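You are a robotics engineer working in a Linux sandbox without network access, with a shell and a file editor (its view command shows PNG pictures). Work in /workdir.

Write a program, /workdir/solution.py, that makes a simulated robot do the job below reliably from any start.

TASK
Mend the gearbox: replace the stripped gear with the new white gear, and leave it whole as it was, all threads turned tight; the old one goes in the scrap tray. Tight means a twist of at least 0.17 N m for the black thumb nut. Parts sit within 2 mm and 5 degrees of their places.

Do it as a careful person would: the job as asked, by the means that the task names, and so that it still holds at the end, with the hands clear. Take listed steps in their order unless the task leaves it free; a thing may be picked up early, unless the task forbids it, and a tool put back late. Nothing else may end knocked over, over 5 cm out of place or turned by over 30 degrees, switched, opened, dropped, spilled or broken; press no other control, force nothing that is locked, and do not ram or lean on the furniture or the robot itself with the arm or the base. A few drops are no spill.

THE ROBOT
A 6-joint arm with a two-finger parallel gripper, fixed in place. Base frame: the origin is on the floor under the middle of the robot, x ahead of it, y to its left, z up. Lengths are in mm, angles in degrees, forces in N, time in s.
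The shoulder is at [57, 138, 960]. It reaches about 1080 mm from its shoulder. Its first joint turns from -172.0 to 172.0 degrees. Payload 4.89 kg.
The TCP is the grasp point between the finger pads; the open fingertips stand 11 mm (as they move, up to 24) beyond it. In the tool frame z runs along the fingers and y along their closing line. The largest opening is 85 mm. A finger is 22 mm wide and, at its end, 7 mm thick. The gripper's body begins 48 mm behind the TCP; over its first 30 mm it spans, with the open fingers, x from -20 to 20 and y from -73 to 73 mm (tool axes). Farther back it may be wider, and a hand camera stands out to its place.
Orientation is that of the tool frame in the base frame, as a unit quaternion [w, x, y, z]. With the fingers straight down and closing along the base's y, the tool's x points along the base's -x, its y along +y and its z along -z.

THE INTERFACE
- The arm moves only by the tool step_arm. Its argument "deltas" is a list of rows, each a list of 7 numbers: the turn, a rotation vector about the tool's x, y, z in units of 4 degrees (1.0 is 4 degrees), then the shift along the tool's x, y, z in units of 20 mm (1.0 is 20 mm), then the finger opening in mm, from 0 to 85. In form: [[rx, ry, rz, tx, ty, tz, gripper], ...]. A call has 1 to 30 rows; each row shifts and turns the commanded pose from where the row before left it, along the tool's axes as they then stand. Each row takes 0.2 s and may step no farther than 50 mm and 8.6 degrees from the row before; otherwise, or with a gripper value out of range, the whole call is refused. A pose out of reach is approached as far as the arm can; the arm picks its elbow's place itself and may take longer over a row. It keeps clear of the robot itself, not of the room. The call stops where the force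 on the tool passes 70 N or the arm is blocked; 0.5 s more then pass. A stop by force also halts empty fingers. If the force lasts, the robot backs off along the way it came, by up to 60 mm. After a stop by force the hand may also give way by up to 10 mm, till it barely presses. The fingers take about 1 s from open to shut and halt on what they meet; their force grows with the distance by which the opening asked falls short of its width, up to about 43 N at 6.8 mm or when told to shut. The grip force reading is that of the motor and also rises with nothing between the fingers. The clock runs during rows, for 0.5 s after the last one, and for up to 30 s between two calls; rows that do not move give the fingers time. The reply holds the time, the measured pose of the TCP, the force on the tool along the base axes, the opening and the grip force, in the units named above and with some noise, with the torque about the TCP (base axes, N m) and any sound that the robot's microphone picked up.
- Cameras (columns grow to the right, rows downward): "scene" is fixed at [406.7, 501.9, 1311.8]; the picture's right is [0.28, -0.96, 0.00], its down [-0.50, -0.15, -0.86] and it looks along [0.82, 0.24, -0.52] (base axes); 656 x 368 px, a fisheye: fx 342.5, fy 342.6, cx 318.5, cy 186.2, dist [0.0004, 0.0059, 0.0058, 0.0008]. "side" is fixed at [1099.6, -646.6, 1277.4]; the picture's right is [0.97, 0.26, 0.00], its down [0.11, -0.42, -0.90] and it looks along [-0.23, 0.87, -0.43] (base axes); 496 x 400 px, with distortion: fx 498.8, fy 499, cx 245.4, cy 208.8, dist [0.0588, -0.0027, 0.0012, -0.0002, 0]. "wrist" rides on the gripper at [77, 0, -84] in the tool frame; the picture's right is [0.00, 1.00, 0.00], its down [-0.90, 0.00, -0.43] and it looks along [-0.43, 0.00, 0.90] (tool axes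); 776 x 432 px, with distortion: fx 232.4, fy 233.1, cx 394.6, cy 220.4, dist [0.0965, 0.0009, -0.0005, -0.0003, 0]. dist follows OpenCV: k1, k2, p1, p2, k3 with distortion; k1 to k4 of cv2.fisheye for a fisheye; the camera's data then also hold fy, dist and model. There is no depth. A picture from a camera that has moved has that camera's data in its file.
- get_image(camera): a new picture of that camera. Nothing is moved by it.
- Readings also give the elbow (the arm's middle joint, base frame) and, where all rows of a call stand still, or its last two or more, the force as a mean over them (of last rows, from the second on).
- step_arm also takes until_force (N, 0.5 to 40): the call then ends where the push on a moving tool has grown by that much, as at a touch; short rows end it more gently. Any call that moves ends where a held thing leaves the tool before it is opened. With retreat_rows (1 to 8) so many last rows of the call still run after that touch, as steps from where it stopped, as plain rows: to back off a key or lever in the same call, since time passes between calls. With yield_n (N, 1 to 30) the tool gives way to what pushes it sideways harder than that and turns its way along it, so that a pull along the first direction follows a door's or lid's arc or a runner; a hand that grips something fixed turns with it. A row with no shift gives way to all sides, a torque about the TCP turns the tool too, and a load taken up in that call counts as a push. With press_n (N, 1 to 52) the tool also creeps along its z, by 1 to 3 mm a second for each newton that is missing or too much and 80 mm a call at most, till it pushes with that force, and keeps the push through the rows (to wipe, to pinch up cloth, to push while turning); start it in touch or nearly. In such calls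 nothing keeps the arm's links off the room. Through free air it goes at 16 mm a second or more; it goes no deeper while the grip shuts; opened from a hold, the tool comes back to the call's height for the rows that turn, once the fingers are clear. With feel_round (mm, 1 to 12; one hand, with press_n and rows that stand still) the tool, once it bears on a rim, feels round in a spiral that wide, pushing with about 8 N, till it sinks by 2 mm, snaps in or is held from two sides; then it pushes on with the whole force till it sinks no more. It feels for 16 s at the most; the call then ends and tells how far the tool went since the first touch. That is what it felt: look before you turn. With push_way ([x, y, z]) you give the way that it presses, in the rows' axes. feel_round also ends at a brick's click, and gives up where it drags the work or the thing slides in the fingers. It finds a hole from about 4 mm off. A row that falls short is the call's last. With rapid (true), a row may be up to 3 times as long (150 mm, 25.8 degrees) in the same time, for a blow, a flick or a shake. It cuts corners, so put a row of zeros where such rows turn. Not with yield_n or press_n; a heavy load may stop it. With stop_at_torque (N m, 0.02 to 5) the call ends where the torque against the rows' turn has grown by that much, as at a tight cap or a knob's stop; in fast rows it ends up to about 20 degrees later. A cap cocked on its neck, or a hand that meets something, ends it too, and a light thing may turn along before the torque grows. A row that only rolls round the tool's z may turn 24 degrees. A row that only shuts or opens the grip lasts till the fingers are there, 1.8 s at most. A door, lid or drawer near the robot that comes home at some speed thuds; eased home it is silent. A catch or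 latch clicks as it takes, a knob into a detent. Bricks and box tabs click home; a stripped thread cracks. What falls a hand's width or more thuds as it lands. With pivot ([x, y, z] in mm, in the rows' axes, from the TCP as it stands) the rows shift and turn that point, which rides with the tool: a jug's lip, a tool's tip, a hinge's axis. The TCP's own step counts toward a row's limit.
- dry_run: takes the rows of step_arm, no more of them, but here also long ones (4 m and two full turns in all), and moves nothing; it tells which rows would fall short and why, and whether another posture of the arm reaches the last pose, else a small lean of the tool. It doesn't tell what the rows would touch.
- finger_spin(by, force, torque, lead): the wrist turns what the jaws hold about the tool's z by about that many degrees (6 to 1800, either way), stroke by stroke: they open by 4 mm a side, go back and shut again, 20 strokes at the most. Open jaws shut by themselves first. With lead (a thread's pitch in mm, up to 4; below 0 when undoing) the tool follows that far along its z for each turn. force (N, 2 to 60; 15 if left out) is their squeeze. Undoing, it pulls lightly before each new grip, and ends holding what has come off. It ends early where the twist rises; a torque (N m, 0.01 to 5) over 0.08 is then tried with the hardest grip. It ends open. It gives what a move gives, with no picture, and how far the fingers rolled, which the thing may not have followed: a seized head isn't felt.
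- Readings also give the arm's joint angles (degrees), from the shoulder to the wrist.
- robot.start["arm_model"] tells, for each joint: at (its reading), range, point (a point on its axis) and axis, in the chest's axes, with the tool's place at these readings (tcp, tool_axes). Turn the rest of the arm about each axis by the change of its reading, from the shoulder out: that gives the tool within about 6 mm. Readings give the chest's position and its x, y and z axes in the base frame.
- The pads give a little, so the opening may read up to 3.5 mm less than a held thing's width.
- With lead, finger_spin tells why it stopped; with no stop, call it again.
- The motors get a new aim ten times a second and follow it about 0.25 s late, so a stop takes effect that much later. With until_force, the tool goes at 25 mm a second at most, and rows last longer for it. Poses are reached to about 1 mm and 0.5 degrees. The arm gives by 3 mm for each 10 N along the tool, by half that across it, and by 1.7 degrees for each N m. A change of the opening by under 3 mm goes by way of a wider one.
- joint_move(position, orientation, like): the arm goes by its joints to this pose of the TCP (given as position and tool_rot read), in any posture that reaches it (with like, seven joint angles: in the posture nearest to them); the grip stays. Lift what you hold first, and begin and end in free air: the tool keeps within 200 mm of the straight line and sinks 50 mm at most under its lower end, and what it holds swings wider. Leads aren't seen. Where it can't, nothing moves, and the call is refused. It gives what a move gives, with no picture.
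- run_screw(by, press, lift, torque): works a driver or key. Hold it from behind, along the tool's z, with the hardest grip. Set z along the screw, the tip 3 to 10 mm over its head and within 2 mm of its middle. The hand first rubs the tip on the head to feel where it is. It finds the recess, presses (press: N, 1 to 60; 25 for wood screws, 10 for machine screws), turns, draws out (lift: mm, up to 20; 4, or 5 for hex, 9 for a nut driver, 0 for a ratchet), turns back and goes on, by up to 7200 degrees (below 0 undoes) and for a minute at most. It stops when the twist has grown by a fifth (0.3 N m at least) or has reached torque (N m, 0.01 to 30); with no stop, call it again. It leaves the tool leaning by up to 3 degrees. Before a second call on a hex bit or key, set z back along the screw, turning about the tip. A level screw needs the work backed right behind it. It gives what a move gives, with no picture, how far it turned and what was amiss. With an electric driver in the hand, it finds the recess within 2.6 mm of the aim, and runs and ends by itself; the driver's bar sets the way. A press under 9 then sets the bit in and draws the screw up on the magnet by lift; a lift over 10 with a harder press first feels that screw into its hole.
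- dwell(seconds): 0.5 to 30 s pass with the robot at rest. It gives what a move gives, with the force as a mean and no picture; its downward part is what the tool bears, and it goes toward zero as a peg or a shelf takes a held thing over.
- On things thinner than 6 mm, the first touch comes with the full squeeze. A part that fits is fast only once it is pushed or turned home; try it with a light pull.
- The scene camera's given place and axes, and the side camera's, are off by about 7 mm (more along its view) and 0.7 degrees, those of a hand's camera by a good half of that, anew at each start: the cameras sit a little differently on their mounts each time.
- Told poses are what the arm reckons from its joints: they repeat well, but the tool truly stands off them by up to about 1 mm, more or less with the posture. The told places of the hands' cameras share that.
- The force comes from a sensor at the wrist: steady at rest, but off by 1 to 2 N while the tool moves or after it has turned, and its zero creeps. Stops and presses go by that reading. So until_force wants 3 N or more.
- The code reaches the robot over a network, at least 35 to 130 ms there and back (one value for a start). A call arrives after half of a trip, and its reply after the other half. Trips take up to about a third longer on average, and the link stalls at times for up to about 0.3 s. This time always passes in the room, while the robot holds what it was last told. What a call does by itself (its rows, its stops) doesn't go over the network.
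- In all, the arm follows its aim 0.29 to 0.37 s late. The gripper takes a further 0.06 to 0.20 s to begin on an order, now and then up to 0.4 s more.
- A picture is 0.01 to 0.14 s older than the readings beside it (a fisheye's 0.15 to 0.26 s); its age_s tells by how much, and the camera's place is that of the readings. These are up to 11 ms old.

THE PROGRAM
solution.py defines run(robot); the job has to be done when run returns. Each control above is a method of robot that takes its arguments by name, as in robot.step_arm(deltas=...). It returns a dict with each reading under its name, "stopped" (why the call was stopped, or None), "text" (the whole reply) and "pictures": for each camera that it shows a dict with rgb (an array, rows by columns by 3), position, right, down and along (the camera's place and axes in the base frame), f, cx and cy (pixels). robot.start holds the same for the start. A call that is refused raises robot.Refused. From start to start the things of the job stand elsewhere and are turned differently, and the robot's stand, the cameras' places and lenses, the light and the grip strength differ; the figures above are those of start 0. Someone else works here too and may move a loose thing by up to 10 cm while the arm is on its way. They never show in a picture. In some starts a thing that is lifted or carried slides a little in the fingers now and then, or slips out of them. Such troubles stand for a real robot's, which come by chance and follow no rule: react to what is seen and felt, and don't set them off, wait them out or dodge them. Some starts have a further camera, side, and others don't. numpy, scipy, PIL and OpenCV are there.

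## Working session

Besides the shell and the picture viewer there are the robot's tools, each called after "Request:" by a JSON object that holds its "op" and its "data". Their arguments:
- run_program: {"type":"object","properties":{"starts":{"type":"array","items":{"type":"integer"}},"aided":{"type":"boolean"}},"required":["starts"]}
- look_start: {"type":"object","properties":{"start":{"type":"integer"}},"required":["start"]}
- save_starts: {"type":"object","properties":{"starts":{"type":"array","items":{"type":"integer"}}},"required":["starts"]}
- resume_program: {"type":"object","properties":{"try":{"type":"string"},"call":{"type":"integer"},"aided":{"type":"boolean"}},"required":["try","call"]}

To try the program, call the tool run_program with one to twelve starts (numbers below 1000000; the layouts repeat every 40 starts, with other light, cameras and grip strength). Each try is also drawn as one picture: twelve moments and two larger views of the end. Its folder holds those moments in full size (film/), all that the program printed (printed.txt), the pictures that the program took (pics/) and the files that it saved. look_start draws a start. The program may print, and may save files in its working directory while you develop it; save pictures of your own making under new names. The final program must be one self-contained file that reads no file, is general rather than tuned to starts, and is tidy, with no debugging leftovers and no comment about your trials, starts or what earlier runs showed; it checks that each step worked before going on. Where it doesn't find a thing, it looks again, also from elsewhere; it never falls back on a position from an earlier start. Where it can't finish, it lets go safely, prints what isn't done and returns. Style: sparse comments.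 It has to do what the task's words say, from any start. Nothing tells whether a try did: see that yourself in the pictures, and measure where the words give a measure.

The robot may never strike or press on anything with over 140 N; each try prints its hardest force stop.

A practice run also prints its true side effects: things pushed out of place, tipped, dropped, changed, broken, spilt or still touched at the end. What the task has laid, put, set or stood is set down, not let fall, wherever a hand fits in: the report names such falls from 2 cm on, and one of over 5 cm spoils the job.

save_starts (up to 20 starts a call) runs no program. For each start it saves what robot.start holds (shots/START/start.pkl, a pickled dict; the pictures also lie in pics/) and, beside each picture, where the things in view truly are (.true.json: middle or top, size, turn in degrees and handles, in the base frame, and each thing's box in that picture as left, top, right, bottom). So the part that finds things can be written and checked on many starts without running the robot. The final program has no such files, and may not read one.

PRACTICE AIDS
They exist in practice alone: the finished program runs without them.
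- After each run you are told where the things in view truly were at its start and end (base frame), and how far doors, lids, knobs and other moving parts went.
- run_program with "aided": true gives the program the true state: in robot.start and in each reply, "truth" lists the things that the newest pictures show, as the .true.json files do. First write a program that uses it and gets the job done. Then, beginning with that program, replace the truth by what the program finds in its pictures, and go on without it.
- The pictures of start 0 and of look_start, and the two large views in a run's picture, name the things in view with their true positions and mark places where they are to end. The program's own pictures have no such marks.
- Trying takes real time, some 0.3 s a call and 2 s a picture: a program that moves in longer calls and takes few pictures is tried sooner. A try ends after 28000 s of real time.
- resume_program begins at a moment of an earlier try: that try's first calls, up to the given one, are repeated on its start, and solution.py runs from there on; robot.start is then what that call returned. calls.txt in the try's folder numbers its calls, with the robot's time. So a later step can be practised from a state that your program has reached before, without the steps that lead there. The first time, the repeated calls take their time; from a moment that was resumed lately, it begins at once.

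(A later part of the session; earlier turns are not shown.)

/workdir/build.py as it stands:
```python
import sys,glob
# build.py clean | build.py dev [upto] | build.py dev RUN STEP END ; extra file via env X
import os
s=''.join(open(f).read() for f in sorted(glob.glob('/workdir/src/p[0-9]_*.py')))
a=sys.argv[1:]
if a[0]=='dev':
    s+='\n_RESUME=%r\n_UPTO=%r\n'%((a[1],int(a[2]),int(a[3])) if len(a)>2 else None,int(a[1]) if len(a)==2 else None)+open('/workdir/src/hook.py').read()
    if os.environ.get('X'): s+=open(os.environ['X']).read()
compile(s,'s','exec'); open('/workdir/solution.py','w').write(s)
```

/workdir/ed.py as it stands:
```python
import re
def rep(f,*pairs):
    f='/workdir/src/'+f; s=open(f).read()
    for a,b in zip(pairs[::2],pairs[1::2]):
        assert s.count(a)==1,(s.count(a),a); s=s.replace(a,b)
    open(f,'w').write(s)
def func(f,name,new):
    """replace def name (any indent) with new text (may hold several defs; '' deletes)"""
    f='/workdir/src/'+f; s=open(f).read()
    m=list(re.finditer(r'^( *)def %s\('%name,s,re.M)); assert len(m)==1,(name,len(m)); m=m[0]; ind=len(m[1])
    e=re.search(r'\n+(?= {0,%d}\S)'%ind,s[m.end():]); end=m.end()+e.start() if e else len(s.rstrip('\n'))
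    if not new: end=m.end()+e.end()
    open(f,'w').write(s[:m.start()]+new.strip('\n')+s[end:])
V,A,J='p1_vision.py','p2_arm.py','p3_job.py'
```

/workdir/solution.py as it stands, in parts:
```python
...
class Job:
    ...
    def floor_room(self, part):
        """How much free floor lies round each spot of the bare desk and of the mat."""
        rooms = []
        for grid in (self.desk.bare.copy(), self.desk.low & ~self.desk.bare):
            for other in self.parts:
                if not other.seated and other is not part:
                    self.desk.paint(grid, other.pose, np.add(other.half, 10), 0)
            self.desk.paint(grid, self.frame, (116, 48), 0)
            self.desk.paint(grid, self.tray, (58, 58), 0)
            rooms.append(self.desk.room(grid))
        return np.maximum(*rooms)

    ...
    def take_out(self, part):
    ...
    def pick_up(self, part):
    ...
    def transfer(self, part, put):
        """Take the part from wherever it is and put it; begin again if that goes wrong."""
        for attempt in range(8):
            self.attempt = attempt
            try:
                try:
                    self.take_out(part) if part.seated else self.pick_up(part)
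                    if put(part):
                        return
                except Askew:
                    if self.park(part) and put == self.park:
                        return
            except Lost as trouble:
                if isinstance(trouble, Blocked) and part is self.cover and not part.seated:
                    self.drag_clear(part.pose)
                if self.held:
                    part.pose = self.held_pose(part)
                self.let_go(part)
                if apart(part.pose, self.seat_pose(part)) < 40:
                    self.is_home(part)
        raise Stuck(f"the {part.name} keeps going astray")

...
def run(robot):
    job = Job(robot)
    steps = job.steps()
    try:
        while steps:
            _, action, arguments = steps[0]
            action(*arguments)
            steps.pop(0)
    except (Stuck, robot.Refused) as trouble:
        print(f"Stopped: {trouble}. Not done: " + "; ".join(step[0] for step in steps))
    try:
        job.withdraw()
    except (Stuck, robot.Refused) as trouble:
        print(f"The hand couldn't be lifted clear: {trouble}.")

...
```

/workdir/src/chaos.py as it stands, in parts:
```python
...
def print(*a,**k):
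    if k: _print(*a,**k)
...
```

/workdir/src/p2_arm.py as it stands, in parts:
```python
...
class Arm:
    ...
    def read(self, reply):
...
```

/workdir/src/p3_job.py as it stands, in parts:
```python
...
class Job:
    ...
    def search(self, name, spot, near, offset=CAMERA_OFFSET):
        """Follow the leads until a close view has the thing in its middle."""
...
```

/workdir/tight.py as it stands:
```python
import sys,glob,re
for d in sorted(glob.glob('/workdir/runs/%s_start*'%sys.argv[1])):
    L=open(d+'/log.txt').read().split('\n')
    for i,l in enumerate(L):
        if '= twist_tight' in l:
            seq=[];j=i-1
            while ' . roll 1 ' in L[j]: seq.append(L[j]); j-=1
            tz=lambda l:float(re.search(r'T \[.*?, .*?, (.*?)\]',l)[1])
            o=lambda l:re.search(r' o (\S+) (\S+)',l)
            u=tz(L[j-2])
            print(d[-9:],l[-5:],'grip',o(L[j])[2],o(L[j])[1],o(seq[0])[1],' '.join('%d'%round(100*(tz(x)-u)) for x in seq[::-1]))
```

Request:
{"op": "run_program", "data": {"starts": [96,97,98,99,100,101,102,103,104,105,106,107]}}

```text
start 96: the program ran to its end; ended at 926 s after 520 calls; force stops 0; side effects: none; picture: runs/039_start96/film.png
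truly, at the start (base frame, mm): gearbox frame middle [703.0, 479.0, 788.0], turned -44.0 degrees; gearbox cover middle [703.0, 479.0, 824.0], turned -44.0 degrees; white gear middle [817.0, 575.0, 764.0], turned 141.0 degrees; blue gear middle [711.0, 471.0, 805.0], turned -44.0 degrees; green gear middle [736.0, 447.0, 809.0], turned -44.0 degrees; black thumb nut middle [641.0, 537.0, 826.0], turned -44.0 degrees; black thumb nut middle [764.0, 420.0, 826.0], turned -44.0 degrees; stripped gear middle [687.0, 496.0, 801.0], turned -44.0 degrees; tray scrap top [904.0, 363.0, 754.0], turned -42.0 degrees
truly, at the end (base frame, mm): gearbox frame middle [703.0, 479.0, 788.0], turned -44.0 degrees; gearbox cover middle [704.0, 480.0, 824.0], turned -44.0 degrees; white gear middle [687.0, 496.0, 801.0], turned 136.0 degrees; blue gear middle [712.0, 472.0, 805.0], turned 1.0 degrees; green gear middle [737.0, 448.0, 809.0], turned -48.0 degrees; black thumb nut middle [642.0, 538.0, 826.0], turned 110.0 degrees; black thumb nut middle [765.0, 421.0, 826.0], turned 130.0 degrees; stripped gear middle [886.0, 356.0, 768.0], turned 75.0 degrees; tray scrap top [904.0, 363.0, 754.0], turned -42.0 degrees; white knight middle [889.0, 660.0, 770.0], turned 59.0 degrees; white rook middle [878.0, 671.0, 770.0], turned -16.0 degrees; white bishop middle [900.0, 650.0, 771.0], turned -16.0 degrees; white queen middle [911.0, 639.0, 772.0], turned -33.0 degrees; white king middle [922.0, 628.0, 773.0], turned -45.0 degrees; white bishop middle [933.0, 617.0, 771.0], turned -19.0 degrees; scrap tray middle [904.0, 363.0, 760.0], turned -42.0 degrees
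truly, parts that move: carton lid turns from 0 (shut) to 150 (open) degrees: -0 at the start, -0 to -0 on the way, -0 at the end; clock start and pause key slides from 0 (shut) to 2 (open) mm: -0 at the start, -0 to -0 on the way, -0 at the end; clock plus one minute key slides from 0 (shut) to 2 (open) mm: -0 at the start, -0 to -0 on the way, -0 at the end; clock reset key slides from 0 (shut) to 2 (open) mm: -0 at the start, -0 to -0 on the way, -0 at the end; far chessboard half turns from 180 (shut) to 0 (open) degrees: -0 at the start, -0 to -0 on the way, -0 at the end; clock lever turns from -4 (shut) to 4 (open) degrees: 3.5 at the start, 3.5 to 3.5 on the way, 3.5 at the end
229 Askew @pick_up:1144 (white gear)
end 520 926.3

start 97: the program ran to its end; ended at 844 s after 491 calls; force stops 0; side effects: none; picture: runs/039_start97/film.png
truly, at the start (base frame, mm): gearbox frame middle [640.0, 548.0, 788.0], turned -43.0 degrees; gearbox cover middle [640.0, 548.0, 824.0], turned -43.0 degrees; white gear middle [505.0, 505.0, 764.0], turned 4.0 degrees; blue gear middle [648.0, 541.0, 805.0], turned -43.0 degrees; green gear middle [674.0, 517.0, 809.0], turned -43.0 degrees; black thumb nut middle [578.0, 606.0, 826.0], turned -43.0 degrees; black thumb nut middle [702.0, 491.0, 826.0], turned -43.0 degrees; stripped gear middle [625.0, 566.0, 801.0], turned -43.0 degrees; tray scrap top [709.0, 332.0, 754.0], turned -47.0 degrees; spares tray middle [440.0, 690.0, 754.0], turned -26.0 degrees
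truly, at the end (base frame, mm): gearbox frame middle [640.0, 548.0, 788.0], turned -43.0 degrees; gearbox cover middle [640.0, 548.0, 824.0], turned -43.0 degrees; white gear middle [623.0, 564.0, 801.0], turned 30.0 degrees; blue gear middle [648.0, 541.0, 805.0], turned -44.0 degrees; green gear middle [673.0, 517.0, 809.0], turned -87.0 degrees; black thumb nut middle [577.0, 606.0, 826.0], turned -50.0 degrees; black thumb nut middle [702.0, 490.0, 826.0], turned -43.0 degrees; stripped gear middle [707.0, 331.0, 768.0], turned 105.0 degrees; tray scrap top [709.0, 332.0, 754.0], turned -47.0 degrees; white knight middle [747.0, 660.0, 770.0], turned 59.0 degrees; white rook middle [737.0, 671.0, 770.0], turned -16.0 degrees; white bishop middle [759.0, 650.0, 771.0], turned -16.0 degrees; white queen middle [769.0, 639.0, 772.0], turned -33.0 degrees; white king middle [780.0, 628.0, 773.0], turned -45.0 degrees; white bishop middle [791.0, 617.0, 771.0], turned -19.0 degrees; white pawn middle [759.0, 672.0, 768.0], turned -46.0 degrees
truly, parts that move: carton lid turns from 0 (shut) to 150 (open) degrees: -0 at the start, -0 to -0 on the way, -0 at the end; clock start and pause key slides from 0 (shut) to 2 (open) mm: -0 at the start, -0 to -0 on the way, -0 at the end; clock lever turns from -4 (shut) to 4 (open) degrees: 3.5 at the start, 3.5 to 3.5 on the way, 3.5 at the end; clock plus one minute key slides from 0 (shut) to 2 (open) mm: -0 at the start, -0 to -0 on the way, -0 at the end
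end 491 844.2

start 98: the program ran to its end; ended at 932 s after 544 calls; force stops 0; side effects: none; picture: runs/039_start98/film.png
truly, at the start (base frame, mm): gearbox frame middle [717.0, 443.0, 788.0], turned -36.0 degrees; gearbox cover middle [717.0, 443.0, 824.0], turned -36.0 degrees; white gear middle [838.0, 498.0, 764.0], turned -119.0 degrees; blue gear middle [726.0, 436.0, 805.0], turned -36.0 degrees; green gear middle [754.0, 416.0, 809.0], turned -36.0 degrees; black thumb nut middle [648.0, 492.0, 826.0], turned -36.0 degrees; black thumb nut middle [786.0, 393.0, 826.0], turned -36.0 degrees; stripped gear middle [699.0, 458.0, 801.0], turned -36.0 degrees; tray scrap top [876.0, 320.0, 754.0], turned -58.0 degrees
truly, at the end (base frame, mm): gearbox frame middle [717.0, 443.0, 788.0], turned -36.0 degrees; gearbox cover middle [716.0, 443.0, 824.0], turned -36.0 degrees; white gear middle [698.0, 457.0, 801.0], turned -110.0 degrees; blue gear middle [726.0, 437.0, 805.0], turned -34.0 degrees; green gear middle [754.0, 417.0, 809.0], turned -36.0 degrees; black thumb nut middle [648.0, 493.0, 826.0], turned 116.0 degrees; black thumb nut middle [786.0, 394.0, 826.0], turned 120.0 degrees; stripped gear middle [874.0, 319.0, 768.0], turned 90.0 degrees; tray scrap top [876.0, 320.0, 754.0], turned -58.0 degrees; scrap tray middle [876.0, 320.0, 760.0], turned -58.0 degrees; spares tray middle [588.0, 626.0, 754.0], turned -35.0 degrees; white queen middle [910.0, 640.0, 772.0], turned -33.0 degrees; white king middle [921.0, 628.0, 773.0], turned -45.0 degrees; white knight middle [889.0, 661.0, 770.0], turned 59.0 degrees; white bishop middle [900.0, 651.0, 771.0], turned -16.0 degrees; white rook middle [878.0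, 672.0, 770.0], turned -16.0 degrees
truly, parts that move: carton lid turns from 0 (shut) to 150 (open) degrees: -0 at the start, -0 to -0 on the way, -0 at the end; clock lever turns from -4 (shut) to 4 (open) degrees: 3.5 at the start, 3.5 to 3.5 on the way, 3.5 at the end
234 Askew @pick_up:1144 (white gear)
end 544 932.2

start 99: the program ran to its end; ended at 881 s after 520 calls; force stops 0; side effects: none; picture: runs/039_start99/film.png
truly, at the start (base frame, mm): gearbox frame middle [648.0, 371.0, 788.0], turned -80.0 degrees; gearbox cover middle [648.0, 371.0, 824.0], turned -80.0 degrees; white gear middle [487.0, 520.0, 768.0], turned 118.0 degrees; blue gear middle [650.0, 360.0, 805.0], turned -80.0 degrees; green gear middle [656.0, 326.0, 809.0], turned -80.0 degrees; black thumb nut middle [633.0, 454.0, 826.0], turned -80.0 degrees; black thumb nut middle [664.0, 287.0, 826.0], turned -80.0 degrees; stripped gear middle [646.0, 394.0, 801.0], turned -80.0 degrees; tray scrap top [785.0, 214.0, 754.0], turned -104.0 degrees; spares tray middle [513.0, 552.0, 754.0], turned -55.0 degrees; scrap tray middle [785.0, 214.0, 760.0], turned -104.0 degrees
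truly, at the end (base frame, mm): gearbox frame middle [648.0, 371.0, 788.0], turned -80.0 degrees; gearbox cover middle [648.0, 371.0, 824.0], turned -80.0 degrees; white gear middle [644.0, 394.0, 801.0], turned 113.0 degrees; blue gear middle [650.0, 360.0, 805.0], turned 126.0 degrees; green gear middle [656.0, 326.0, 809.0], turned 104.0 degrees; black thumb nut middle [633.0, 454.0, 826.0], turned 67.0 degrees; black thumb nut middle [663.0, 287.0, 826.0], turned -138.0 degrees; stripped gear middle [785.0, 216.0, 768.0], turned 75.0 degrees; tray scrap top [785.0, 214.0, 754.0], turned -104.0 degrees; white knight middle [818.0, 519.0, 770.0], turned 59.0 degrees; white queen middle [840.0, 498.0, 772.0], turned -33.0 degrees; white bishop middle [829.0, 509.0, 771.0], turned -16.0 degrees; white king middle [851.0, 486.0, 773.0], turned -45.0 degrees; scrap tray middle [785.0, 214.0, 760.0], turned -104.0 degrees; white bishop middle [862.0, 476.0, 771.0], turned -19.0 degrees; white knight middle [873.0, 465.0, 770.0], turned 49.0 degrees
truly, parts that move: carton lid turns from 0 (shut) to 150 (open) degrees: -0 at the start, -0 to -0 on the way, -0 at the end; far chessboard half turns from 180 (shut) to 0 (open) degrees: -0 at the start, -0 to -0 on the way, -0 at the end
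255 Lost @pick_up:1138 (blue gear)
end 520 881.2

start 100: the program ran to its end; ended at 900 s after 518 calls; force stops 0; side effects: none; picture: runs/039_start100/film.png
truly, at the start (base frame, mm): gearbox frame middle [706.0, 461.0, 788.0], turned -28.0 degrees; gearbox cover middle [706.0, 461.0, 824.0], turned -28.0 degrees; white gear middle [622.0, 646.0, 768.0], turned 86.0 degrees; blue gear middle [716.0, 456.0, 805.0], turned -28.0 degrees; green gear middle [747.0, 440.0, 809.0], turned -28.0 degrees; black thumb nut middle [631.0, 500.0, 826.0], turned -28.0 degrees; black thumb nut middle [781.0, 421.0, 826.0], turned -28.0 degrees; stripped gear middle [687.0, 474.0, 801.0], turned -28.0 degrees; tray scrap top [893.0, 354.0, 754.0], turned -55.0 degrees
truly, at the end (base frame, mm): gearbox frame middle [706.0, 461.0, 788.0], turned -28.0 degrees; gearbox cover middle [707.0, 460.0, 824.0], turned -28.0 degrees; white gear middle [686.0, 472.0, 801.0], turned 152.0 degrees; blue gear middle [716.0, 455.0, 805.0], turned 1.0 degrees; green gear middle [746.0, 439.0, 809.0], turned -10.0 degrees; black thumb nut middle [631.0, 501.0, 826.0], turned 130.0 degrees; black thumb nut middle [781.0, 421.0, 826.0], turned -45.0 degrees; stripped gear middle [889.0, 353.0, 768.0], turned 74.0 degrees; tray scrap top [893.0, 354.0, 754.0], turned -55.0 degrees; spares tray middle [573.0, 643.0, 754.0], turned -51.0 degrees; scrap tray middle [893.0, 354.0, 760.0], turned -55.0 degrees; white knight middle [889.0, 660.0, 770.0], turned 59.0 degrees; white rook middle [878.0, 671.0, 770.0], turned -16.0 degrees; white bishop middle [900.0, 650.0, 771.0], turned -16.0 degrees; white queen middle [911.0, 639.0, 772.0], turned -33.0 degrees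; white king middle [922.0, 628.0, 773.0], turned -45.0 degrees
truly, parts that move: far chessboard half turns from 180 (shut) to 0 (open) degrees: -0 at the start, -0 to -0 on the way, -0 at the end; carton lid turns from 0 (shut) to 150 (open) degrees: -0 at the start, -0 to -0 on the way, -0 at the end; clock lever turns from -4 (shut) to 4 (open) degrees: 3.5 at the start, 3.5 to 3.5 on the way, 3.5 at the end
end 518 900.3

start 101: the program ran to its end; ended at 940 s after 551 calls; force stops 0; side effects: none; picture: runs/039_start101/film.png
truly, at the start (base frame, mm): gearbox frame middle [694.0, 602.0, 788.0], turned -61.0 degrees; gearbox cover middle [694.0, 602.0, 824.0], turned -61.0 degrees; white gear middle [503.0, 806.0, 768.0], turned -179.0 degrees; blue gear middle [699.0, 592.0, 805.0], turned -61.0 degrees; green gear middle [716.0, 562.0, 809.0], turned -61.0 degrees; black thumb nut middle [652.0, 676.0, 826.0], turned -61.0 degrees; black thumb nut middle [735.0, 528.0, 826.0], turned -61.0 degrees; stripped gear middle [684.0, 623.0, 801.0], turned -61.0 degrees; tray scrap top [798.0, 400.0, 754.0], turned -73.0 degrees
truly, at the end (base frame, mm): gearbox frame middle [694.0, 602.0, 788.0], turned -60.0 degrees; gearbox cover middle [694.0, 601.0, 824.0], turned -60.0 degrees; white gear middle [682.0, 622.0, 801.0], turned 42.0 degrees; blue gear middle [699.0, 592.0, 805.0], turned -133.0 degrees; green gear middle [716.0, 562.0, 809.0], turned 2.0 degrees; black thumb nut middle [652.0, 675.0, 826.0], turned 65.0 degrees; black thumb nut middle [736.0, 528.0, 826.0], turned 91.0 degrees; stripped gear middle [797.0, 400.0, 768.0], turned 90.0 degrees; tray scrap top [798.0, 400.0, 754.0], turned -73.0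 degrees; white knight middle [818.0, 731.0, 770.0], turned 59.0 degrees; white queen middle [840.0, 710.0, 772.0], turned -33.0 degrees; white bishop middle [829.0, 721.0, 771.0], turned -16.0 degrees; white rook middle [808.0, 742.0, 770.0], turned -16.0 degrees; white king middle [851.0, 699.0, 773.0], turned -45.0 degrees; white bishop middle [862.0, 688.0, 771.0], turned -19.0 degrees; white knight middle [873.0, 677.0, 770.0], turned 49.0 degrees
truly, parts that move: clock lever turns from -4 (shut) to 4 (open) degrees: 3.5 at the start, 3.5 to 3.5 on the way, 3.5 at the end; carton lid turns from 0 (shut) to 150 (open) degrees: -0 at the start, -0 to -0 on the way, -0 at the end; clock reset key slides from 0 (shut) to 2 (open) mm: -0 at the start, -0 to -0 on the way, -0 at the end; clock start and pause key slides from 0 (shut) to 2 (open) mm: -0 at the start, -0 to -0 on the way, -0 at the end; clock plus one minute key slides from 0 (shut) to 2 (open) mm: -0 at the start, -0 to -0 on the way, -0 at the end
235 Askew @pick_up:1144 (white gear)
end 551 939.8

start 102: the program ran to its end; ended at 1036 s after 600 calls; force stops 0; side effects: none; picture: runs/039_start102/film.png
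truly, at the start (base frame, mm): gearbox frame middle [726.0, 438.0, 788.0], turned -50.0 degrees; gearbox cover middle [726.0, 438.0, 824.0], turned -50.0 degrees; white gear middle [454.0, 653.0, 768.0], turned 0.0 degrees; blue gear middle [734.0, 430.0, 805.0], turned -50.0 degrees; green gear middle [756.0, 403.0, 809.0], turned -50.0 degrees; black thumb nut middle [672.0, 504.0, 826.0], turned -50.0 degrees; black thumb nut middle [781.0, 373.0, 826.0], turned -50.0 degrees; stripped gear middle [713.0, 458.0, 801.0], turned -50.0 degrees; tray scrap top [844.0, 265.0, 754.0], turned -51.0 degrees; scrap tray middle [844.0, 265.0, 760.0], turned -51.0 degrees; spares tray middle [510.0, 652.0, 754.0], turned -57.0 degrees
truly, at the end (base frame, mm): gearbox frame middle [726.0, 438.0, 788.0], turned -50.0 degrees; gearbox cover middle [726.0, 438.0, 824.0], turned -50.0 degrees; white gear middle [711.0, 456.0, 801.0], turned 27.0 degrees; blue gear middle [733.0, 429.0, 805.0], turned -41.0 degrees; green gear middle [755.0, 403.0, 809.0], turned -52.0 degrees; black thumb nut middle [672.0, 504.0, 826.0], turned 96.0 degrees; black thumb nut middle [780.0, 373.0, 826.0], turned 92.0 degrees; stripped gear middle [845.0, 268.0, 768.0], turned 0.0 degrees; tray scrap top [844.0, 265.0, 754.0], turned -51.0 degrees; white king middle [886.0, 593.0, 773.0], turned -45.0 degrees; white queen middle [875.0, 604.0, 772.0], turned -33.0 degrees; white bishop middle [897.0, 582.0, 771.0], turned -19.0 degrees; white knight middle [908.0, 571.0, 770.0], turned 49.0 degrees; white bishop middle [865.0, 615.0, 771.0], turned -16.0 degrees; white knight middle [853.0, 625.0, 770.0], turned 59.0 degrees; white rook middle [919.0, 560.0, 770.0], turned -53.0 degrees
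truly, parts that move: carton lid turns from 0 (shut) to 150 (open) degrees: -0 at the start, -0 to -0 on the way, -0 at the end; clock lever turns from -4 (shut) to 4 (open) degrees: 3.5 at the start, 3.5 to 3.5 on the way, 3.5 at the end
329 Askew @bring_over:1209 (cover)
356 Lost @pick_up:1142 (cover)
381 Askew @bring_over:1209 (cover)
end 600 1036.2

start 103: the program ran to its end; ended at 889 s after 504 calls; force stops 0; side effects: none; picture: runs/039_start103/film.png
truly, at the start (base frame, mm): gearbox frame middle [788.0, 393.0, 788.0], turned -69.0 degrees; gearbox cover middle [788.0, 393.0, 824.0], turned -69.0 degrees; white gear middle [726.0, 603.0, 768.0], turned 0.0 degrees; blue gear middle [792.0, 382.0, 805.0], turned -69.0 degrees; green gear middle [804.0, 350.0, 809.0], turned -69.0 degrees; black thumb nut middle [757.0, 472.0, 826.0], turned -69.0 degrees; black thumb nut middle [819.0, 314.0, 826.0], turned -69.0 degrees; stripped gear middle [781.0, 415.0, 801.0], turned -69.0 degrees; tray scrap top [946.0, 282.0, 754.0], turned -44.0 degrees
truly, at the end (base frame, mm): gearbox frame middle [787.0, 394.0, 788.0], turned -69.0 degrees; gearbox cover middle [787.0, 394.0, 824.0], turned -69.0 degrees; white gear middle [779.0, 416.0, 801.0], turned -144.0 degrees; blue gear middle [791.0, 384.0, 805.0], turned -68.0 degrees; green gear middle [804.0, 352.0, 809.0], turned -25.0 degrees; black thumb nut middle [757.0, 474.0, 826.0], turned 107.0 degrees; black thumb nut middle [817.0, 315.0, 826.0], turned 105.0 degrees; stripped gear middle [927.0, 277.0, 768.0], turned 17.0 degrees; tray scrap top [946.0, 282.0, 754.0], turned -44.0 degrees; scrap tray middle [946.0, 282.0, 760.0], turned -44.0 degrees; white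 queen middle [981.0, 569.0, 772.0], turned -33.0 degrees; white king middle [992.0, 558.0, 773.0], turned -45.0 degrees; white bishop middle [970.0, 580.0, 771.0], turned -16.0 degrees; white knight middle [959.0, 590.0, 770.0], turned 59.0 degrees; white bishop middle [1003.0, 547.0, 771.0], turned -19.0 degrees; white rook middle [949.0, 601.0, 770.0], turned -16.0 degrees
truly, parts that move: carton lid turns from 0 (shut) to 150 (open) degrees: -0 at the start, -0 to -0 on the way, -0 at the end; far chessboard half turns from 180 (shut) to 0 (open) degrees: -0 at the start, -0 to -0 on the way, -0 at the end; clock start and pause key slides from 0 (shut) to 2 (open) mm: -0 at the start, -0 to -0 on the way, -0 at the end; clock lever turns from -4 (shut) to 4 (open) degrees: 3.5 at the start, 3.5 to 3.5 on the way, 3.5 at the end
end 504 889.3

start 104: the program ran to its end; ended at 939 s after 543 calls; force stops 0; side effects: none; picture: runs/039_start104/film.png
truly, at the start (base frame, mm): gearbox frame middle [704.0, 549.0, 788.0], turned -72.0 degrees; gearbox cover middle [704.0, 549.0, 824.0], turned -72.0 degrees; white gear middle [489.0, 702.0, 768.0], turned 134.0 degrees; blue gear middle [708.0, 538.0, 805.0], turned -72.0 degrees; green gear middle [719.0, 505.0, 809.0], turned -72.0 degrees; black thumb nut middle [678.0, 630.0, 826.0], turned -72.0 degrees; black thumb nut middle [731.0, 468.0, 826.0], turned -72.0 degrees; stripped gear middle [699.0, 571.0, 801.0], turned -72.0 degrees; tray scrap top [798.0, 352.0, 754.0], turned -35.0 degrees
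truly, at the end (base frame, mm): gearbox frame middle [704.0, 548.0, 788.0], turned -72.0 degrees; gearbox cover middle [704.0, 548.0, 824.0], turned -72.0 degrees; white gear middle [696.0, 570.0, 801.0], turned 32.0 degrees; blue gear middle [707.0, 538.0, 805.0], turned 111.0 degrees; green gear middle [718.0, 505.0, 809.0], turned -57.0 degrees; black thumb nut middle [677.0, 629.0, 826.0], turned 33.0 degrees; black thumb nut middle [730.0, 467.0, 826.0], turned -78.0 degrees; stripped gear middle [796.0, 352.0, 768.0], turned 60.0 degrees; tray scrap top [798.0, 352.0, 754.0], turned -35.0 degrees; white queen middle [840.0, 640.0, 772.0], turned -33.0 degrees; white knight middle [818.0, 660.0, 770.0], turned 59.0 degrees; white bishop middle [829.0, 651.0, 771.0], turned -16.0 degrees; white rook middle [807.0, 672.0, 770.0], turned -16.0 degrees; white king middle [851.0, 628.0, 773.0], turned -45.0 degrees; white bishop middle [862.0, 617.0, 771.0], turned -19.0 degrees; white knight middle [873.0, 607.0, 770.0], turned 49.0 degrees
truly, parts that move: carton lid turns from 0 (shut) to 150 (open) degrees: -0 at the start, -0 to -0 on the way, -0 at the end; clock start and pause key slides from 0 (shut) to 2 (open) mm: -0 at the start, -0 to -0 on the way, -0 at the end; clock lever turns from -4 (shut) to 4 (open) degrees: 3.5 at the start, 3.5 to 3.5 on the way, 3.5 at the end
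293 Lost @pick_up:1138 (green gear)
452 Askew @bring_over:1209 (left thumb nut)
end 543 938.5

start 105: the program ran to its end; ended at 978 s after 584 calls; force stops 0; side effects: none; picture: runs/039_start105/film.png
truly, at the start (base frame, mm): gearbox frame middle [661.0, 483.0, 788.0], turned -75.0 degrees; gearbox cover middle [661.0, 483.0, 824.0], turned -75.0 degrees; white gear middle [509.0, 605.0, 768.0], turned -6.0 degrees; blue gear middle [664.0, 472.0, 805.0], turned -75.0 degrees; green gear middle [673.0, 439.0, 809.0], turned -75.0 degrees; black thumb nut middle [639.0, 565.0, 826.0], turned -75.0 degrees; black thumb nut middle [683.0, 401.0, 826.0], turned -75.0 degrees; stripped gear middle [657.0, 506.0, 801.0], turned -75.0 degrees; tray scrap top [770.0, 321.0, 754.0], turned -38.0 degrees
truly, at the end (base frame, mm): gearbox frame middle [661.0, 482.0, 788.0], turned -75.0 degrees; gearbox cover middle [661.0, 482.0, 824.0], turned -75.0 degrees; white gear middle [655.0, 505.0, 801.0], turned -75.0 degrees; blue gear middle [664.0, 471.0, 805.0], turned -75.0 degrees; green gear middle [672.0, 438.0, 809.0], turned -46.0 degrees; black thumb nut middle [639.0, 565.0, 826.0], turned 89.0 degrees; black thumb nut middle [682.0, 400.0, 826.0], turned 81.0 degrees; stripped gear middle [769.0, 322.0, 768.0], turned 75.0 degrees; tray scrap top [770.0, 321.0, 754.0], turned -38.0 degrees; white queen middle [804.0, 604.0, 772.0], turned -33.0 degrees; white king middle [816.0, 593.0, 773.0], turned -45.0 degrees; white bishop middle [794.0, 615.0, 771.0], turned -16.0 degrees; white knight middle [783.0, 625.0, 770.0], turned 59.0 degrees; white bishop middle [827.0, 582.0, 771.0], turned -19.0 degrees; white knight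 middle [838.0, 571.0, 770.0], turned 49.0 degrees; white rook middle [772.0, 636.0, 770.0], turned -16.0 degrees
truly, parts that move: carton lid turns from 0 (shut) to 150 (open) degrees: -0 at the start, -0 to -0 on the way, -0 at the end; clock start and pause key slides from 0 (shut) to 2 (open) mm: -0 at the start, -0 to -0 on the way, -0 at the end; clock lever turns from -4 (shut) to 4 (open) degrees: 3.5 at the start, 3.5 to 3.5 on the way, 3.5 at the end
end 584 977.7

start 106: the program ran to its end; ended at 917 s after 538 calls; force stops 0; side effects: none; picture: runs/039_start106/film.png
truly, at the start (base frame, mm): gearbox frame middle [666.0, 491.0, 788.0], turned -43.0 degrees; gearbox cover middle [666.0, 491.0, 824.0], turned -43.0 degrees; white gear middle [722.0, 599.0, 764.0], turned -133.0 degrees; blue gear middle [674.0, 483.0, 805.0], turned -43.0 degrees; green gear middle [699.0, 460.0, 809.0], turned -43.0 degrees; black thumb nut middle [604.0, 549.0, 826.0], turned -43.0 degrees; black thumb nut middle [728.0, 433.0, 826.0], turned -43.0 degrees; stripped gear middle [650.0, 508.0, 801.0], turned -43.0 degrees; tray scrap top [799.0, 278.0, 754.0], turned -55.0 degrees; scrap tray middle [799.0, 278.0, 760.0], turned -55.0 degrees
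truly, at the end (base frame, mm): gearbox frame middle [666.0, 491.0, 788.0], turned -43.0 degrees; gearbox cover middle [666.0, 490.0, 824.0], turned -44.0 degrees; white gear middle [649.0, 507.0, 801.0], turned -71.0 degrees; blue gear middle [674.0, 483.0, 805.0], turned -49.0 degrees; green gear middle [699.0, 459.0, 809.0], turned -58.0 degrees; black thumb nut middle [604.0, 549.0, 826.0], turned 125.0 degrees; black thumb nut middle [728.0, 432.0, 826.0], turned -43.0 degrees; stripped gear middle [800.0, 282.0, 768.0], turned -68.0 degrees; tray scrap top [799.0, 278.0, 754.0], turned -55.0 degrees; white knight middle [818.0, 660.0, 770.0], turned 59.0 degrees; white queen middle [840.0, 639.0, 772.0], turned -33.0 degrees; white bishop middle [829.0, 650.0, 771.0], turned -16.0 degrees; white rook middle [808.0, 671.0, 770.0], turned -16.0 degrees; white king middle [851.0, 628.0, 773.0], turned -45.0 degrees; white bishop middle [862.0, 617.0, 771.0], turned -19.0 degrees; white knight middle [873.0, 606.0, 770.0], turned 49.0 degrees
truly, parts that move: carton lid turns from 0 (shut) to 150 (open) degrees: -0 at the start, -0 to -0 on the way, -0 at the end; clock start and pause key slides from 0 (shut) to 2 (open) mm: -0 at the start, -0 to -0 on the way, -0 at the end; clock lever turns from -4 (shut) to 4 (open) degrees: 3.5 at the start, 3.5 to 3.5 on the way, 3.5 at the end
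end 538 917.2

start 107: the program ran to its end; ended at 890 s after 493 calls; force stops 0; side effects: none; picture: runs/039_start107/film.png
truly, at the start (base frame, mm): gearbox frame middle [569.0, 412.0, 788.0], turned -17.0 degrees; gearbox cover middle [569.0, 412.0, 824.0], turned -17.0 degrees; white gear middle [412.0, 548.0, 768.0], turned -134.0 degrees; blue gear middle [580.0, 408.0, 805.0], turned -17.0 degrees; green gear middle [613.0, 398.0, 809.0], turned -17.0 degrees; black thumb nut middle [488.0, 437.0, 826.0], turned -17.0 degrees; black thumb nut middle [650.0, 386.0, 826.0], turned -17.0 degrees; stripped gear middle [548.0, 421.0, 801.0], turned -17.0 degrees; tray scrap top [727.0, 282.0, 754.0], turned -72.0 degrees; spares tray middle [417.0, 590.0, 754.0], turned -52.0 degrees; scrap tray middle [727.0, 282.0, 760.0], turned -72.0 degrees
truly, at the end (base frame, mm): gearbox frame middle [569.0, 412.0, 788.0], turned -18.0 degrees; gearbox cover middle [569.0, 412.0, 824.0], turned -18.0 degrees; white gear middle [547.0, 419.0, 801.0], turned -121.0 degrees; blue gear middle [580.0, 408.0, 805.0], turned -22.0 degrees; green gear middle [613.0, 398.0, 809.0], turned -13.0 degrees; black thumb nut middle [488.0, 438.0, 826.0], turned 133.0 degrees; black thumb nut middle [650.0, 386.0, 826.0], turned 135.0 degrees; stripped gear middle [728.0, 280.0, 768.0], turned 130.0 degrees; tray scrap top [727.0, 282.0, 754.0], turned -72.0 degrees; white rook middle [737.0, 601.0, 770.0], turned -16.0 degrees; white knight middle [747.0, 589.0, 770.0], turned 59.0 degrees; spares tray middle [417.0, 590.0, 754.0], turned -52.0 degrees; scrap tray middle [727.0, 282.0, 760.0], turned -72.0 degrees; white pawn middle [747.0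, 613.0, 768.0], turned -52.0 degrees; white pawn middle [759.0, 601.0, 768.0], turned -46.0 degrees; white knight middle [802.0, 535.0, 770.0], turned 49.0 degrees
truly, parts that move: carton lid turns from 0 (shut) to 150 (open) degrees: -0 at the start, -0 to -0 on the way, -0 at the end; clock start and pause key slides from 0 (shut) to 2 (open) mm: -0 at the start, -0 to -0 on the way, -0 at the end; clock lever turns from -4 (shut) to 4 (open) degrees: 3.5 at the start, 3.5 to 3.5 on the way, 3.5 at the end; far chessboard half turns from 180 (shut) to 0 (open) degrees: -0 at the start, -0 to -0 on the way, -0 at the end
end 493 890.4
```

```bash
cd /workdir; python tight.py 039 | awk '{printf "%s %s:", $1,$2; for(i=NF-2;i<=NF;i++) printf " %s",$i; printf "; "}'; echo; for r in runs/039_*; do echo -n "$(basename $r) "; awk '$3=="."{c[$4]++} END{printf "settle %d lower %d feel %d push %d roll %d\n",c["settle"],c["lower"],c["feel"],c["push_home"],c["roll"]}' $r/log.txt; done; grep -h "start_nut.*False\|is_home.*False\|set_down.*False\|frame_stands.*False" runs/03[789]_*/log.txt -H | sed 's/  */ /g' | cut -c1-120
```

```text
_start100 True: 24 27 35; _start100 True: 26 25 23; _start101 True: 26 25 34; _start101 True: 23 27 29; _start102 True: 20 30 28; _start102 True: 24 28 31; _start103 True: 26 25 35; _start103 True: 30 26 31; _start104 True: 24 31 33; _start104 True: 26 25 36; _start105 False: 16 16 18; _start105 False: 18 17 15; _start105 False: 16 15 17; _start105 True: 23 26 35; _start105 False: 15 17 17; _start105 True: 24 28 39; _start106 False: 9 11 9; _start106 True: 25 28 35; _start106 True: 30 25 40; _start107 True: 22 31 34; _start107 True: 29 23 33; 9_start96 True: 23 26 31; 9_start96 True: 25 29 25; 9_start97 True: 15 37 29; 9_start97 True: 21 31 30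; 9_start98 True: 30 28 36; 9_start98 True: 23 24 28; 9_start99 True: 25 20 34; 9_start99 True: 23 30 24; 
039_start100 settle 86 lower 54 feel 32 push 0 roll 69
039_start101 settle 102 lower 60 feel 32 push 2 roll 71
039_start102 settle 107 lower 67 feel 30 push 3 roll 70
039_start103 settle 73 lower 54 feel 35 push 0 roll 69
039_start104 settle 72 lower 63 feel 32 push 4 roll 76
039_start105 settle 67 lower 54 feel 31 push 0 roll 146
039_start106 settle 84 lower 54 feel 35 push 0 roll 89
039_start107 settle 69 lower 54 feel 30 push 0 roll 67
039_start96 settle 75 lower 58 feel 31 push 0 roll 73
039_start97 settle 62 lower 54 feel 30 push 0 roll 72
039_start98 settle 98 lower 58 feel 31 push 0 roll 74
039_start99 settle 81 lower 58 feel 29 push 3 roll 67
runs/038_start95/log.txt:84 171 = frame_stands v84 -> False
```

```bash
cd /workdir && python tight.py 039 | grep -E "105|106"; a=$(grep -m1 "> tighten" runs/039_start105/log.txt | cut -d' ' -f1); grep wind_back runs/039_start105/log.txt | grep "=";  awk -v a=$a '$1>=a-16 && $1<=a+135 && $3=="."' runs/039_start105/log.txt | sed 's/  */ /g' | python -c "
import sys,re
for l in sys.stdin:
    m=re.match(r'(\d+) \d+ \. (\w+) (\d+) \((\S+) (\S+) (\S+)\) q6 (\S+) F \[(.*?)\] T \[(.*?)\] o (\S+) (\S+)(.*)',l)
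    if m[2]=='roll' and m[3]=='1' and int(m[1])%7: continue
    print(m[1],m[2][:4],m[4][:-1],m[5][:-1],m[6][:-1],'q',m[7][:-1],'F',m[8].replace(',',''),'T',m[9].replace(',',''),'o',m[10][:-1],'STOP' if m[12].strip() else '')
"
```

```text
_start105 False grip 46.30 24.00 24.00 3 5 6 7 8 8 9 10 11 12 12 14 16 14 15 16 16 16 16 18
_start105 False grip 47.10 24.00 24.00 4 2 4 6 6 8 10 3 10 11 14 13 14 15 15 16 17 18 17 15
_start105 False grip 46.80 24.00 24.00 4 4 5 6 5 6 7 7 9 9 10 11 10 15 13 12 15 16 15 17
_start105  True grip 46.20 23.60 23.10 4 14 22 20 23 26 35
_start105 False grip 46.90 24.00 24.00 4 3 5 6 7 7 6 7 12 11 12 12 13 12 14 13 17 15 17 17
_start105  True grip 46.40 23.10 23.10 13 17 19 24 28 39
_start106 False grip 43.90 23.90 23.90 1 4 3 4 6 5 6 8 5 9 9 7 7 9 10 10 9 9 11 9
_start106  True grip 43.90 23.10 23.10 10 11 13 13 24 25 28 35
_start106  True grip 43.70 23.10 23.10 15 24 25 30 25 40
348 637   = wind_back -> [1.24 0.52]
498 844   = wind_back -> [1.68 0.51]
343 go 682.2 400.9 885.6 q 97.4 F -0.73 -0.13 -0.42 T -0.04 -0.08 -0.04 o 23.6 
345 roll 682.3 400.9 885.6 q 167.9 F 1.0 0.9 0.0 T -0.16 0.12 0.02 o 23.6 
346 feel 682.2 400.9 885.5 q 167.9 F 0.94 0.83 0.15 T -0.11 0.12 0.03 o 23.6 
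347 roll 682.2 401.0 885.8 q -167.7 F -6.6 -0.1 -0.9 T 0.15 -0.81 -0.5 o 23.6 
348 feel 682.2 401.0 885.9 q -167.6 F -6.73 -0.42 -1.09 T 0.17 -0.88 -0.49 o 23.6 
349 lowe 682.1 400.8 856.5 q -168.1 F 0.0 0.1 0.5 T -0.04 -0.01 0.04 o 23.6 
350 sett 682.2 400.9 856.4 q -167.9 F 0.2 0.0 0.4 T 0.02 0.03 0.04 o 23.6 
351 sett 683.1 401.2 856.3 q -167.9 F -0.1 0.2 0.1 T -0.04 -0.03 0.03 o 23.6 
352 sett 682.2 400.9 856.3 q -167.9 F -0.3 0.3 0.2 T -0.04 -0.02 0.02 o 23.6 
353 lowe 682.0 400.8 852.1 q -167.9 F -0.4 -1.1 0.0 T 0.05 0.08 0.01 o 23.6 STOP
354 leve 682.0 400.8 852.1 q -167.9 F 0.0 -0.2 2.4 T -0.07 0.08 0.0 o 23.6 
355 roll 681.9 400.8 851.3 q 168.2 F 8.5 3.2 4.3 T -0.3 1.04 0.52 o 23.6 
356 feel 681.9 400.8 851.2 q 168.3 F 8.16 3.58 4.18 T -0.27 1.02 0.5 o 23.1 
357 feel 681.9 400.8 851.2 q 168.3 F 8.29 3.98 2.43 T -0.35 0.94 0.53 o 23.1 
358 feel 681.9 400.8 851.1 q 168.2 F 8.56 4.02 0.39 T -0.4 0.85 0.51 o 23.1 
359 feel 681.9 400.7 851.1 q 168.2 F 9.26 4.03 -2.08 T -0.23 1.0 0.51 o 23.1 
360 grip 681.9 400.8 851.1 q 168.1 F 8.12 0.83 1.05 T -0.25 1.02 0.49 o 33.2 
361 regr 682.5 400.9 851.2 q -168.4 F -0.1 0.1 0.3 T -0.02 -0.04 0.0 o 33.2 
362 grip 682.5 400.9 851.3 q -168.3 F 0.18 0.04 0.23 T 0.04 -0.03 -0.03 o 23.6 
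363 roll 682.3 399.6 851.0 q -55.8 F -1.9 -3.6 0.7 T -0.11 0.19 0.15 o 23.6 
364 roll 682.1 401.4 850.8 q 56.3 F 2.8 2.6 0.3 T -0.11 0.49 0.27 o 23.1 
365 roll 682.7 401.0 850.6 q 167.8 F 2.8 0.7 1.2 T -0.04 0.36 0.19 o 23.1 
366 grip 682.7 401.0 850.6 q 167.8 F 2.83 0.29 0.89 T -0.12 0.35 0.19 o 33.2 
367 regr 682.1 400.5 850.8 q -167.8 F -4.7 -0.4 -0.4 T 0.17 -0.6 -0.35 o 33.2 
368 grip 682.2 400.4 851.0 q -167.8 F -4.45 -0.67 -0.04 T 0.14 -0.59 -0.35 o 23.6 
369 roll 682.0 400.0 850.7 q -55.7 F -2.3 -1.8 0.8 T -0.05 0.29 0.12 o 23.6 
370 roll 682.1 400.3 850.4 q 56.0 F 3.1 0.2 0.7 T -0.11 0.44 0.25 o 23.6 
371 roll 682.2 400.6 850.0 q 168.2 F 2.9 0.1 0.6 T -0.23 0.24 0.22 o 23.6 
372 grip 682.2 400.6 850.0 q 168.3 F 2.5 -0.04 0.51 T -0.03 0.3 0.19 o 33.7 
373 regr 682.5 400.7 850.1 q -168.2 F -4.7 -0.9 -0.8 T 0.24 -0.57 -0.33 o 33.7 
374 grip 682.5 400.5 850.1 q -168.2 F -4.9 -1.08 -0.7 T 0.2 -0.64 -0.34 o 24.0 
375 roll 682.1 400.2 849.9 q -56.2 F 1.2 -0.2 0.4 T 0.0 0.17 0.13 o 24.0 
376 roll 682.3 400.8 849.6 q 55.1 F 2.9 -0.4 0.6 T -0.07 0.51 0.2 o 24.0 STOP
377 grip 682.3 400.8 849.6 q 55.1 F 3.42 0.32 0.07 T -0.09 0.48 0.23 o 32.8 
378 regr 682.3 400.8 849.6 q 55.1 F 3.4 0.5 -0.2 T -0.14 0.45 0.22 o 32.8 
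379 grip 682.3 400.8 849.7 q 55.1 F 3.37 0.34 0.17 T -0.14 0.43 0.22 o 24.0 
385 roll 682.4 400.8 849.6 q 78.8 F 4.2 0.6 -0.2 T -0.18 0.54 0.31 o 24.0 
392 roll 682.5 400.8 849.6 q 107.0 F 5.3 1.0 0.4 T -0.23 0.68 0.39 o 24.0 
399 roll 682.5 400.7 849.5 q 134.7 F 6.0 0.9 0.7 T -0.26 0.76 0.41 o 24.0 
400 grip 682.5 400.7 849.5 q 134.7 F 5.68 1.09 0.56 T -0.33 0.72 0.39 o 32.8 
401 regr 682.4 400.3 849.3 q -167.6 F -1.4 0.9 -0.4 T -0.12 -0.18 -0.1 o 32.8 
402 grip 682.3 400.3 849.3 q -167.6 F -1.43 0.51 -0.45 T -0.05 -0.17 -0.1 o 24.0 
403 roll 682.6 400.5 849.1 q -55.6 F 1.4 -0.2 0.7 T -0.01 0.18 0.13 o 24.0 
404 roll 682.7 400.3 848.9 q 50.9 F 4.0 0.1 0.3 T -0.1 0.53 0.21 o 24.0 STOP
405 grip 682.7 400.3 848.9 q 50.8 F 3.89 0.43 0.26 T -0.16 0.49 0.23 o 32.8 
406 regr 682.7 400.3 848.9 q 50.8 F 4.0 0.6 0.2 T -0.16 0.53 0.23 o 32.8 
407 grip 682.2 400.5 849.0 q 50.9 F 3.7 -0.35 0.54 T -0.1 0.53 0.24 o 24.0 
413 roll 682.3 400.7 849.0 q 74.9 F 4.3 0.6 0.6 T -0.17 0.54 0.31 o 24.0 
420 roll 682.5 400.7 848.9 q 102.8 F 5.6 0.4 0.9 T -0.19 0.67 0.37 o 24.0 
427 roll 682.7 400.7 848.9 q 130.7 F 6.3 0.7 0.6 T -0.2 0.74 0.38 o 24.0 
428 grip 681.9 400.3 848.8 q 130.7 F 6.16 0.43 0.7 T -0.16 0.74 0.37 o 32.8 
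429 regr 682.0 400.5 848.2 q -168.1 F -1.5 -0.4 -0.5 T 0.08 -0.2 -0.1 o 32.8 
430 grip 682.1 400.2 848.4 q -168.0 F -1.35 -1.16 -0.21 T 0.03 -0.16 -0.08 o 24.0 
431 roll 682.5 400.8 848.0 q -56.1 F 1.7 0.4 2.8 T -0.17 -0.17 0.12 o 24.0 
432 roll 682.4 399.9 847.7 q 55.0 F 4.6 -0.6 0.7 T -0.07 0.42 0.22 o 24.0 STOP
433 grip 682.3 399.9 847.7 q 54.9 F 3.93 0.1 0.57 T -0.12 0.51 0.25 o 32.8 
434 regr 682.2 400.7 847.8 q 54.9 F 4.0 0.0 0.6 T -0.07 0.53 0.23 o 32.8 
435 grip 681.9 400.2 847.8 q 55.0 F 2.93 -1.29 0.64 T -0.08 0.53 0.24 o 24.0 
441 roll 682.0 400.3 847.8 q 78.8 F 4.6 0.0 0.3 T -0.09 0.57 0.31 o 24.0 
448 roll 682.0 400.3 847.7 q 106.9 F 5.3 0.5 1.3 T -0.15 0.71 0.35 o 24.0 
455 roll 682.1 400.3 847.6 q 134.8 F 6.1 -0.2 1.3 T -0.11 0.79 0.42 o 24.0 
456 grip 682.1 400.3 847.6 q 134.8 F 6.13 -0.11 1.13 T -0.13 0.78 0.39 o 32.8 
457 regr 682.1 400.3 847.2 q -168.0 F -1.0 -0.7 0.3 T 0.14 -0.09 -0.1 o 32.8 
458 grip 682.2 400.0 847.3 q -168.0 F -0.72 -1.71 0.51 T 0.11 -0.06 -0.11 o 24.0 
459 roll 681.9 399.8 847.1 q -55.5 F 0.7 -2.6 1.5 T -0.14 0.12 0.11 o 24.0 
460 roll 681.8 399.9 846.8 q 56.2 F 3.5 -0.4 0.4 T -0.1 0.37 0.28 o 24.0 
461 roll 681.6 400.0 846.8 q 106.3 F -0.2 -0.4 1.3 T -0.02 0.07 -0.09 o 24.0 STOP
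462 grip 681.6 400.0 846.8 q 105.5 F 1.38 0.14 0.16 T -0.07 0.17 0.09 o 32.8 
463 regr 682.6 400.3 846.8 q 80.2 F 0.6 0.1 0.0 T 0.0 0.08 0.04 o 32.8 
464 grip 681.8 399.8 846.8 q 80.3 F -1.24 -1.27 0.4 T 0.07 0.02 0.02 o 23.6 
469 roll 681.8 400.0 846.8 q 99.6 F -2.1 -2.3 0.6 T 0.1 0.18 0.32 o 23.1 
472 grip 681.9 400.2 846.7 q 107.8 F 1.7 -0.06 0.14 T -0.02 0.22 0.1 o 38.4 
473 leve 682.1 400.9 886.2 q 108.2 F 1.8 0.1 0.4 T -0.06 0.22 0.1 o 38.4 
474 go 695.6 493.3 886.0 q 12.7 F -1.41 -0.47 -0.56 T 0.1 -0.17 -0.12 o 38.4 
476 go 627.9 484.0 885.5 q 44.5 F -0.32 0.08 -0.31 T -0.03 -0.06 -0.06 o 40.5 
478 go 553.8 503.6 871.6 q 42.3 F -0.8 -0.2 0.0 T 0.06 -0.13 -0.07 o 40.5 
479 lowe 554.1 503.6 794.2 q 42.4 F 0.6 0.1 0.1 T -0.03 0.09 0.0 o 40.5 
480 sett 554.6 505.1 794.0 q 42.9 F 0.5 -0.1 -0.1 T 0.0 0.09 0.0 o 40.5 
482 sett 553.8 504.7 794.0 q 43.4 F 1.0 0.3 -0.2 T -0.05 0.13 -0.03 o 40.5 
483 sett 554.7 505.0 794.2 q 42.8 F 0.4 0.1 0.0 T -0.04 0.08 -0.01 o 40.5 
484 sett 554.6 504.9 794.2 q 43.4 F 0.3 -0.3 0.0 T 0.01 0.08 0.01 o 40.5 
485 sett 553.8 504.8 794.1 q 43.4 F 0.2 0.0 -0.4 T -0.01 0.06 0.0 o 40.5 
486 sett 554.6 504.9 794.0 q 42.8 F 0.3 -0.2 0.1 T 0.04 0.09 -0.01 o 40.5 
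487 lowe 554.4 505.6 775.6 q 42.9 F 0.2 0.0 0.1 T -0.03 0.02 0.03 o 40.5 
488 grip 554.4 505.6 775.6 q 42.9 F 0.18 0.19 0.4 T -0.04 0.04 0.03 o 23.6 
490 leve 553.9 505.6 885.4 q 42.9 F 0.1 0.2 -0.2 T -0.06 -0.01 -0.03 o 23.6 
491 go 696.4 493.1 885.5 q 12.9 F -0.28 0.26 -0.2 T -0.04 -0.09 -0.06 o 23.6 
493 go 637.2 564.7 885.2 q 109.3 F 2.17 0.58 0.04 T -0.07 0.28 0.16 o 23.6 
```

```bash
cd /workdir && cat > rel.py <<'E'
import sys,re,glob,numpy as np
R=[]
for run in sys.argv[1:]:
  for f in sorted(glob.glob(f'runs/{run}_*/log.txt')):
    L=open(f).read().split('\n'); T=lambda l: float(re.search(r' T \[.*?, .*?, (.*?)\]',l)[1])
    for i,l in enumerate(L):
        if '= twist_tight' in l and 'True' in l:
            before=[T(x) for x in L[i-3:i]]; after=next(T(x) for x in L[i:] if ' . grip' in x)
            R.append((round(max(before)-after,2),round(before[-1]-after,2),f.split('/')[1]))
R.sort(); print(len(R),R[:6],R[-2:],np.median([r[0] for r in R]))
E
python rel.py 024 035 037 038 039
```

```text
111 [(0.27, 0.21, '039_start99'), (0.27, 0.24, '039_start100'), (0.27, 0.27, '035_start62'), (0.27, 0.27, '037_start75'), (0.28, 0.19, '035_start71'), (0.28, 0.27, '037_start76')] [(0.44, 0.44, '024_start49'), (0.44, 0.44, '037_start75')] 0.33
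```

```bash
cd /workdir && python - <<'E'
import sys; sys.path.insert(0,'/workdir')
from ed import *
rep(J,'''            self.attempt = attempt
            try:
                try:
                    self.take_out(part) if part.seated else self.pick_up(part)
''','''            self.attempt = attempt
            take = self.take_out if part.seated else self.pick_up
            try:
                try:
                    take(part)
''')
rep(J,'of the bare desk and of the mat.','of the bare desk and of the spares tray.')
s=open(J).read().replace('on_mat','in_spares'); open(J,'w').write(s)
rep(J,'''    except (Stuck, robot.Refused) as trouble:
        print(f"Stopped''','''    except (Stuck, robot.Refused, ValueError, cv2.error) as trouble:
        print(f"Stopped''')
E
python build.py clean; awk 'length>100' solution.py; wc -l solution.py; grep -nE "open\(|pickle|truth|print\(|/workdir|TODO" solution.py; grep -nE "^\s*#|  # " solution.py; python -m pyflakes solution.py 2>&1 | head; python - <<'E'
import ast,re
s=open('/workdir/solution.py').read(); t=ast.parse(s)
names={n.name for n in ast.walk(t) if isinstance(n,(ast.FunctionDef,ast.ClassDef))}|{x.id for n in t.body if isinstance(n,ast.Assign) for x in ast.walk(n.targets[0]) if isinstance(x,ast.Name)}|{n.attr for n in ast.walk(t) if isinstance(n,ast.Attribute) and isinstance(n.ctx,ast.Store)}
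print('unused:',[n for n in names if len(re.findall(r'\b'+n+r'\b',s))<2])
E
cp solution.py final_candidate_1.py
```

```text
1368 solution.py
652:    def is_open(self, point):
850:                     for score, pose in spot(view, centre, 280) if self.desk.is_open(pose)]
1364:        print(f"Stopped: {trouble}. Not done: " + "; ".join(step[0] for step in steps))
1368:        print(f"The hand couldn't be lifted clear: {trouble}.")
19:NEAR_SURVEY = ((58, 760), (46, 810), (35, 690), (22, 790))  # bearing, distance
34:# Geometry
83:# Shapes. An edge is a row of: place, outward normal, colour change outward, wall height.
194:# Pictures
453:# The arm
603:# The desk
633:        # Overexposed desk counts where it runs on from the orange without an edge.
656:# The job
711:    # Choosing where to stand
748:        # A gear is taken so that its pinion's teeth end up where they were.
787:    # Looking
1001:    # Taking
1060:        # Shutting the fingers sets the last of the roll right.
1146:    # Putting
1308:    # The whole
python3.13: No module named pyflakes
unused: ['run']
Traceback (most recent call last):
  File "<stdin>", line 14, in <module>
FileNotFoundError: [Errno 2] No such file or directory: 'p3_job.py'
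```

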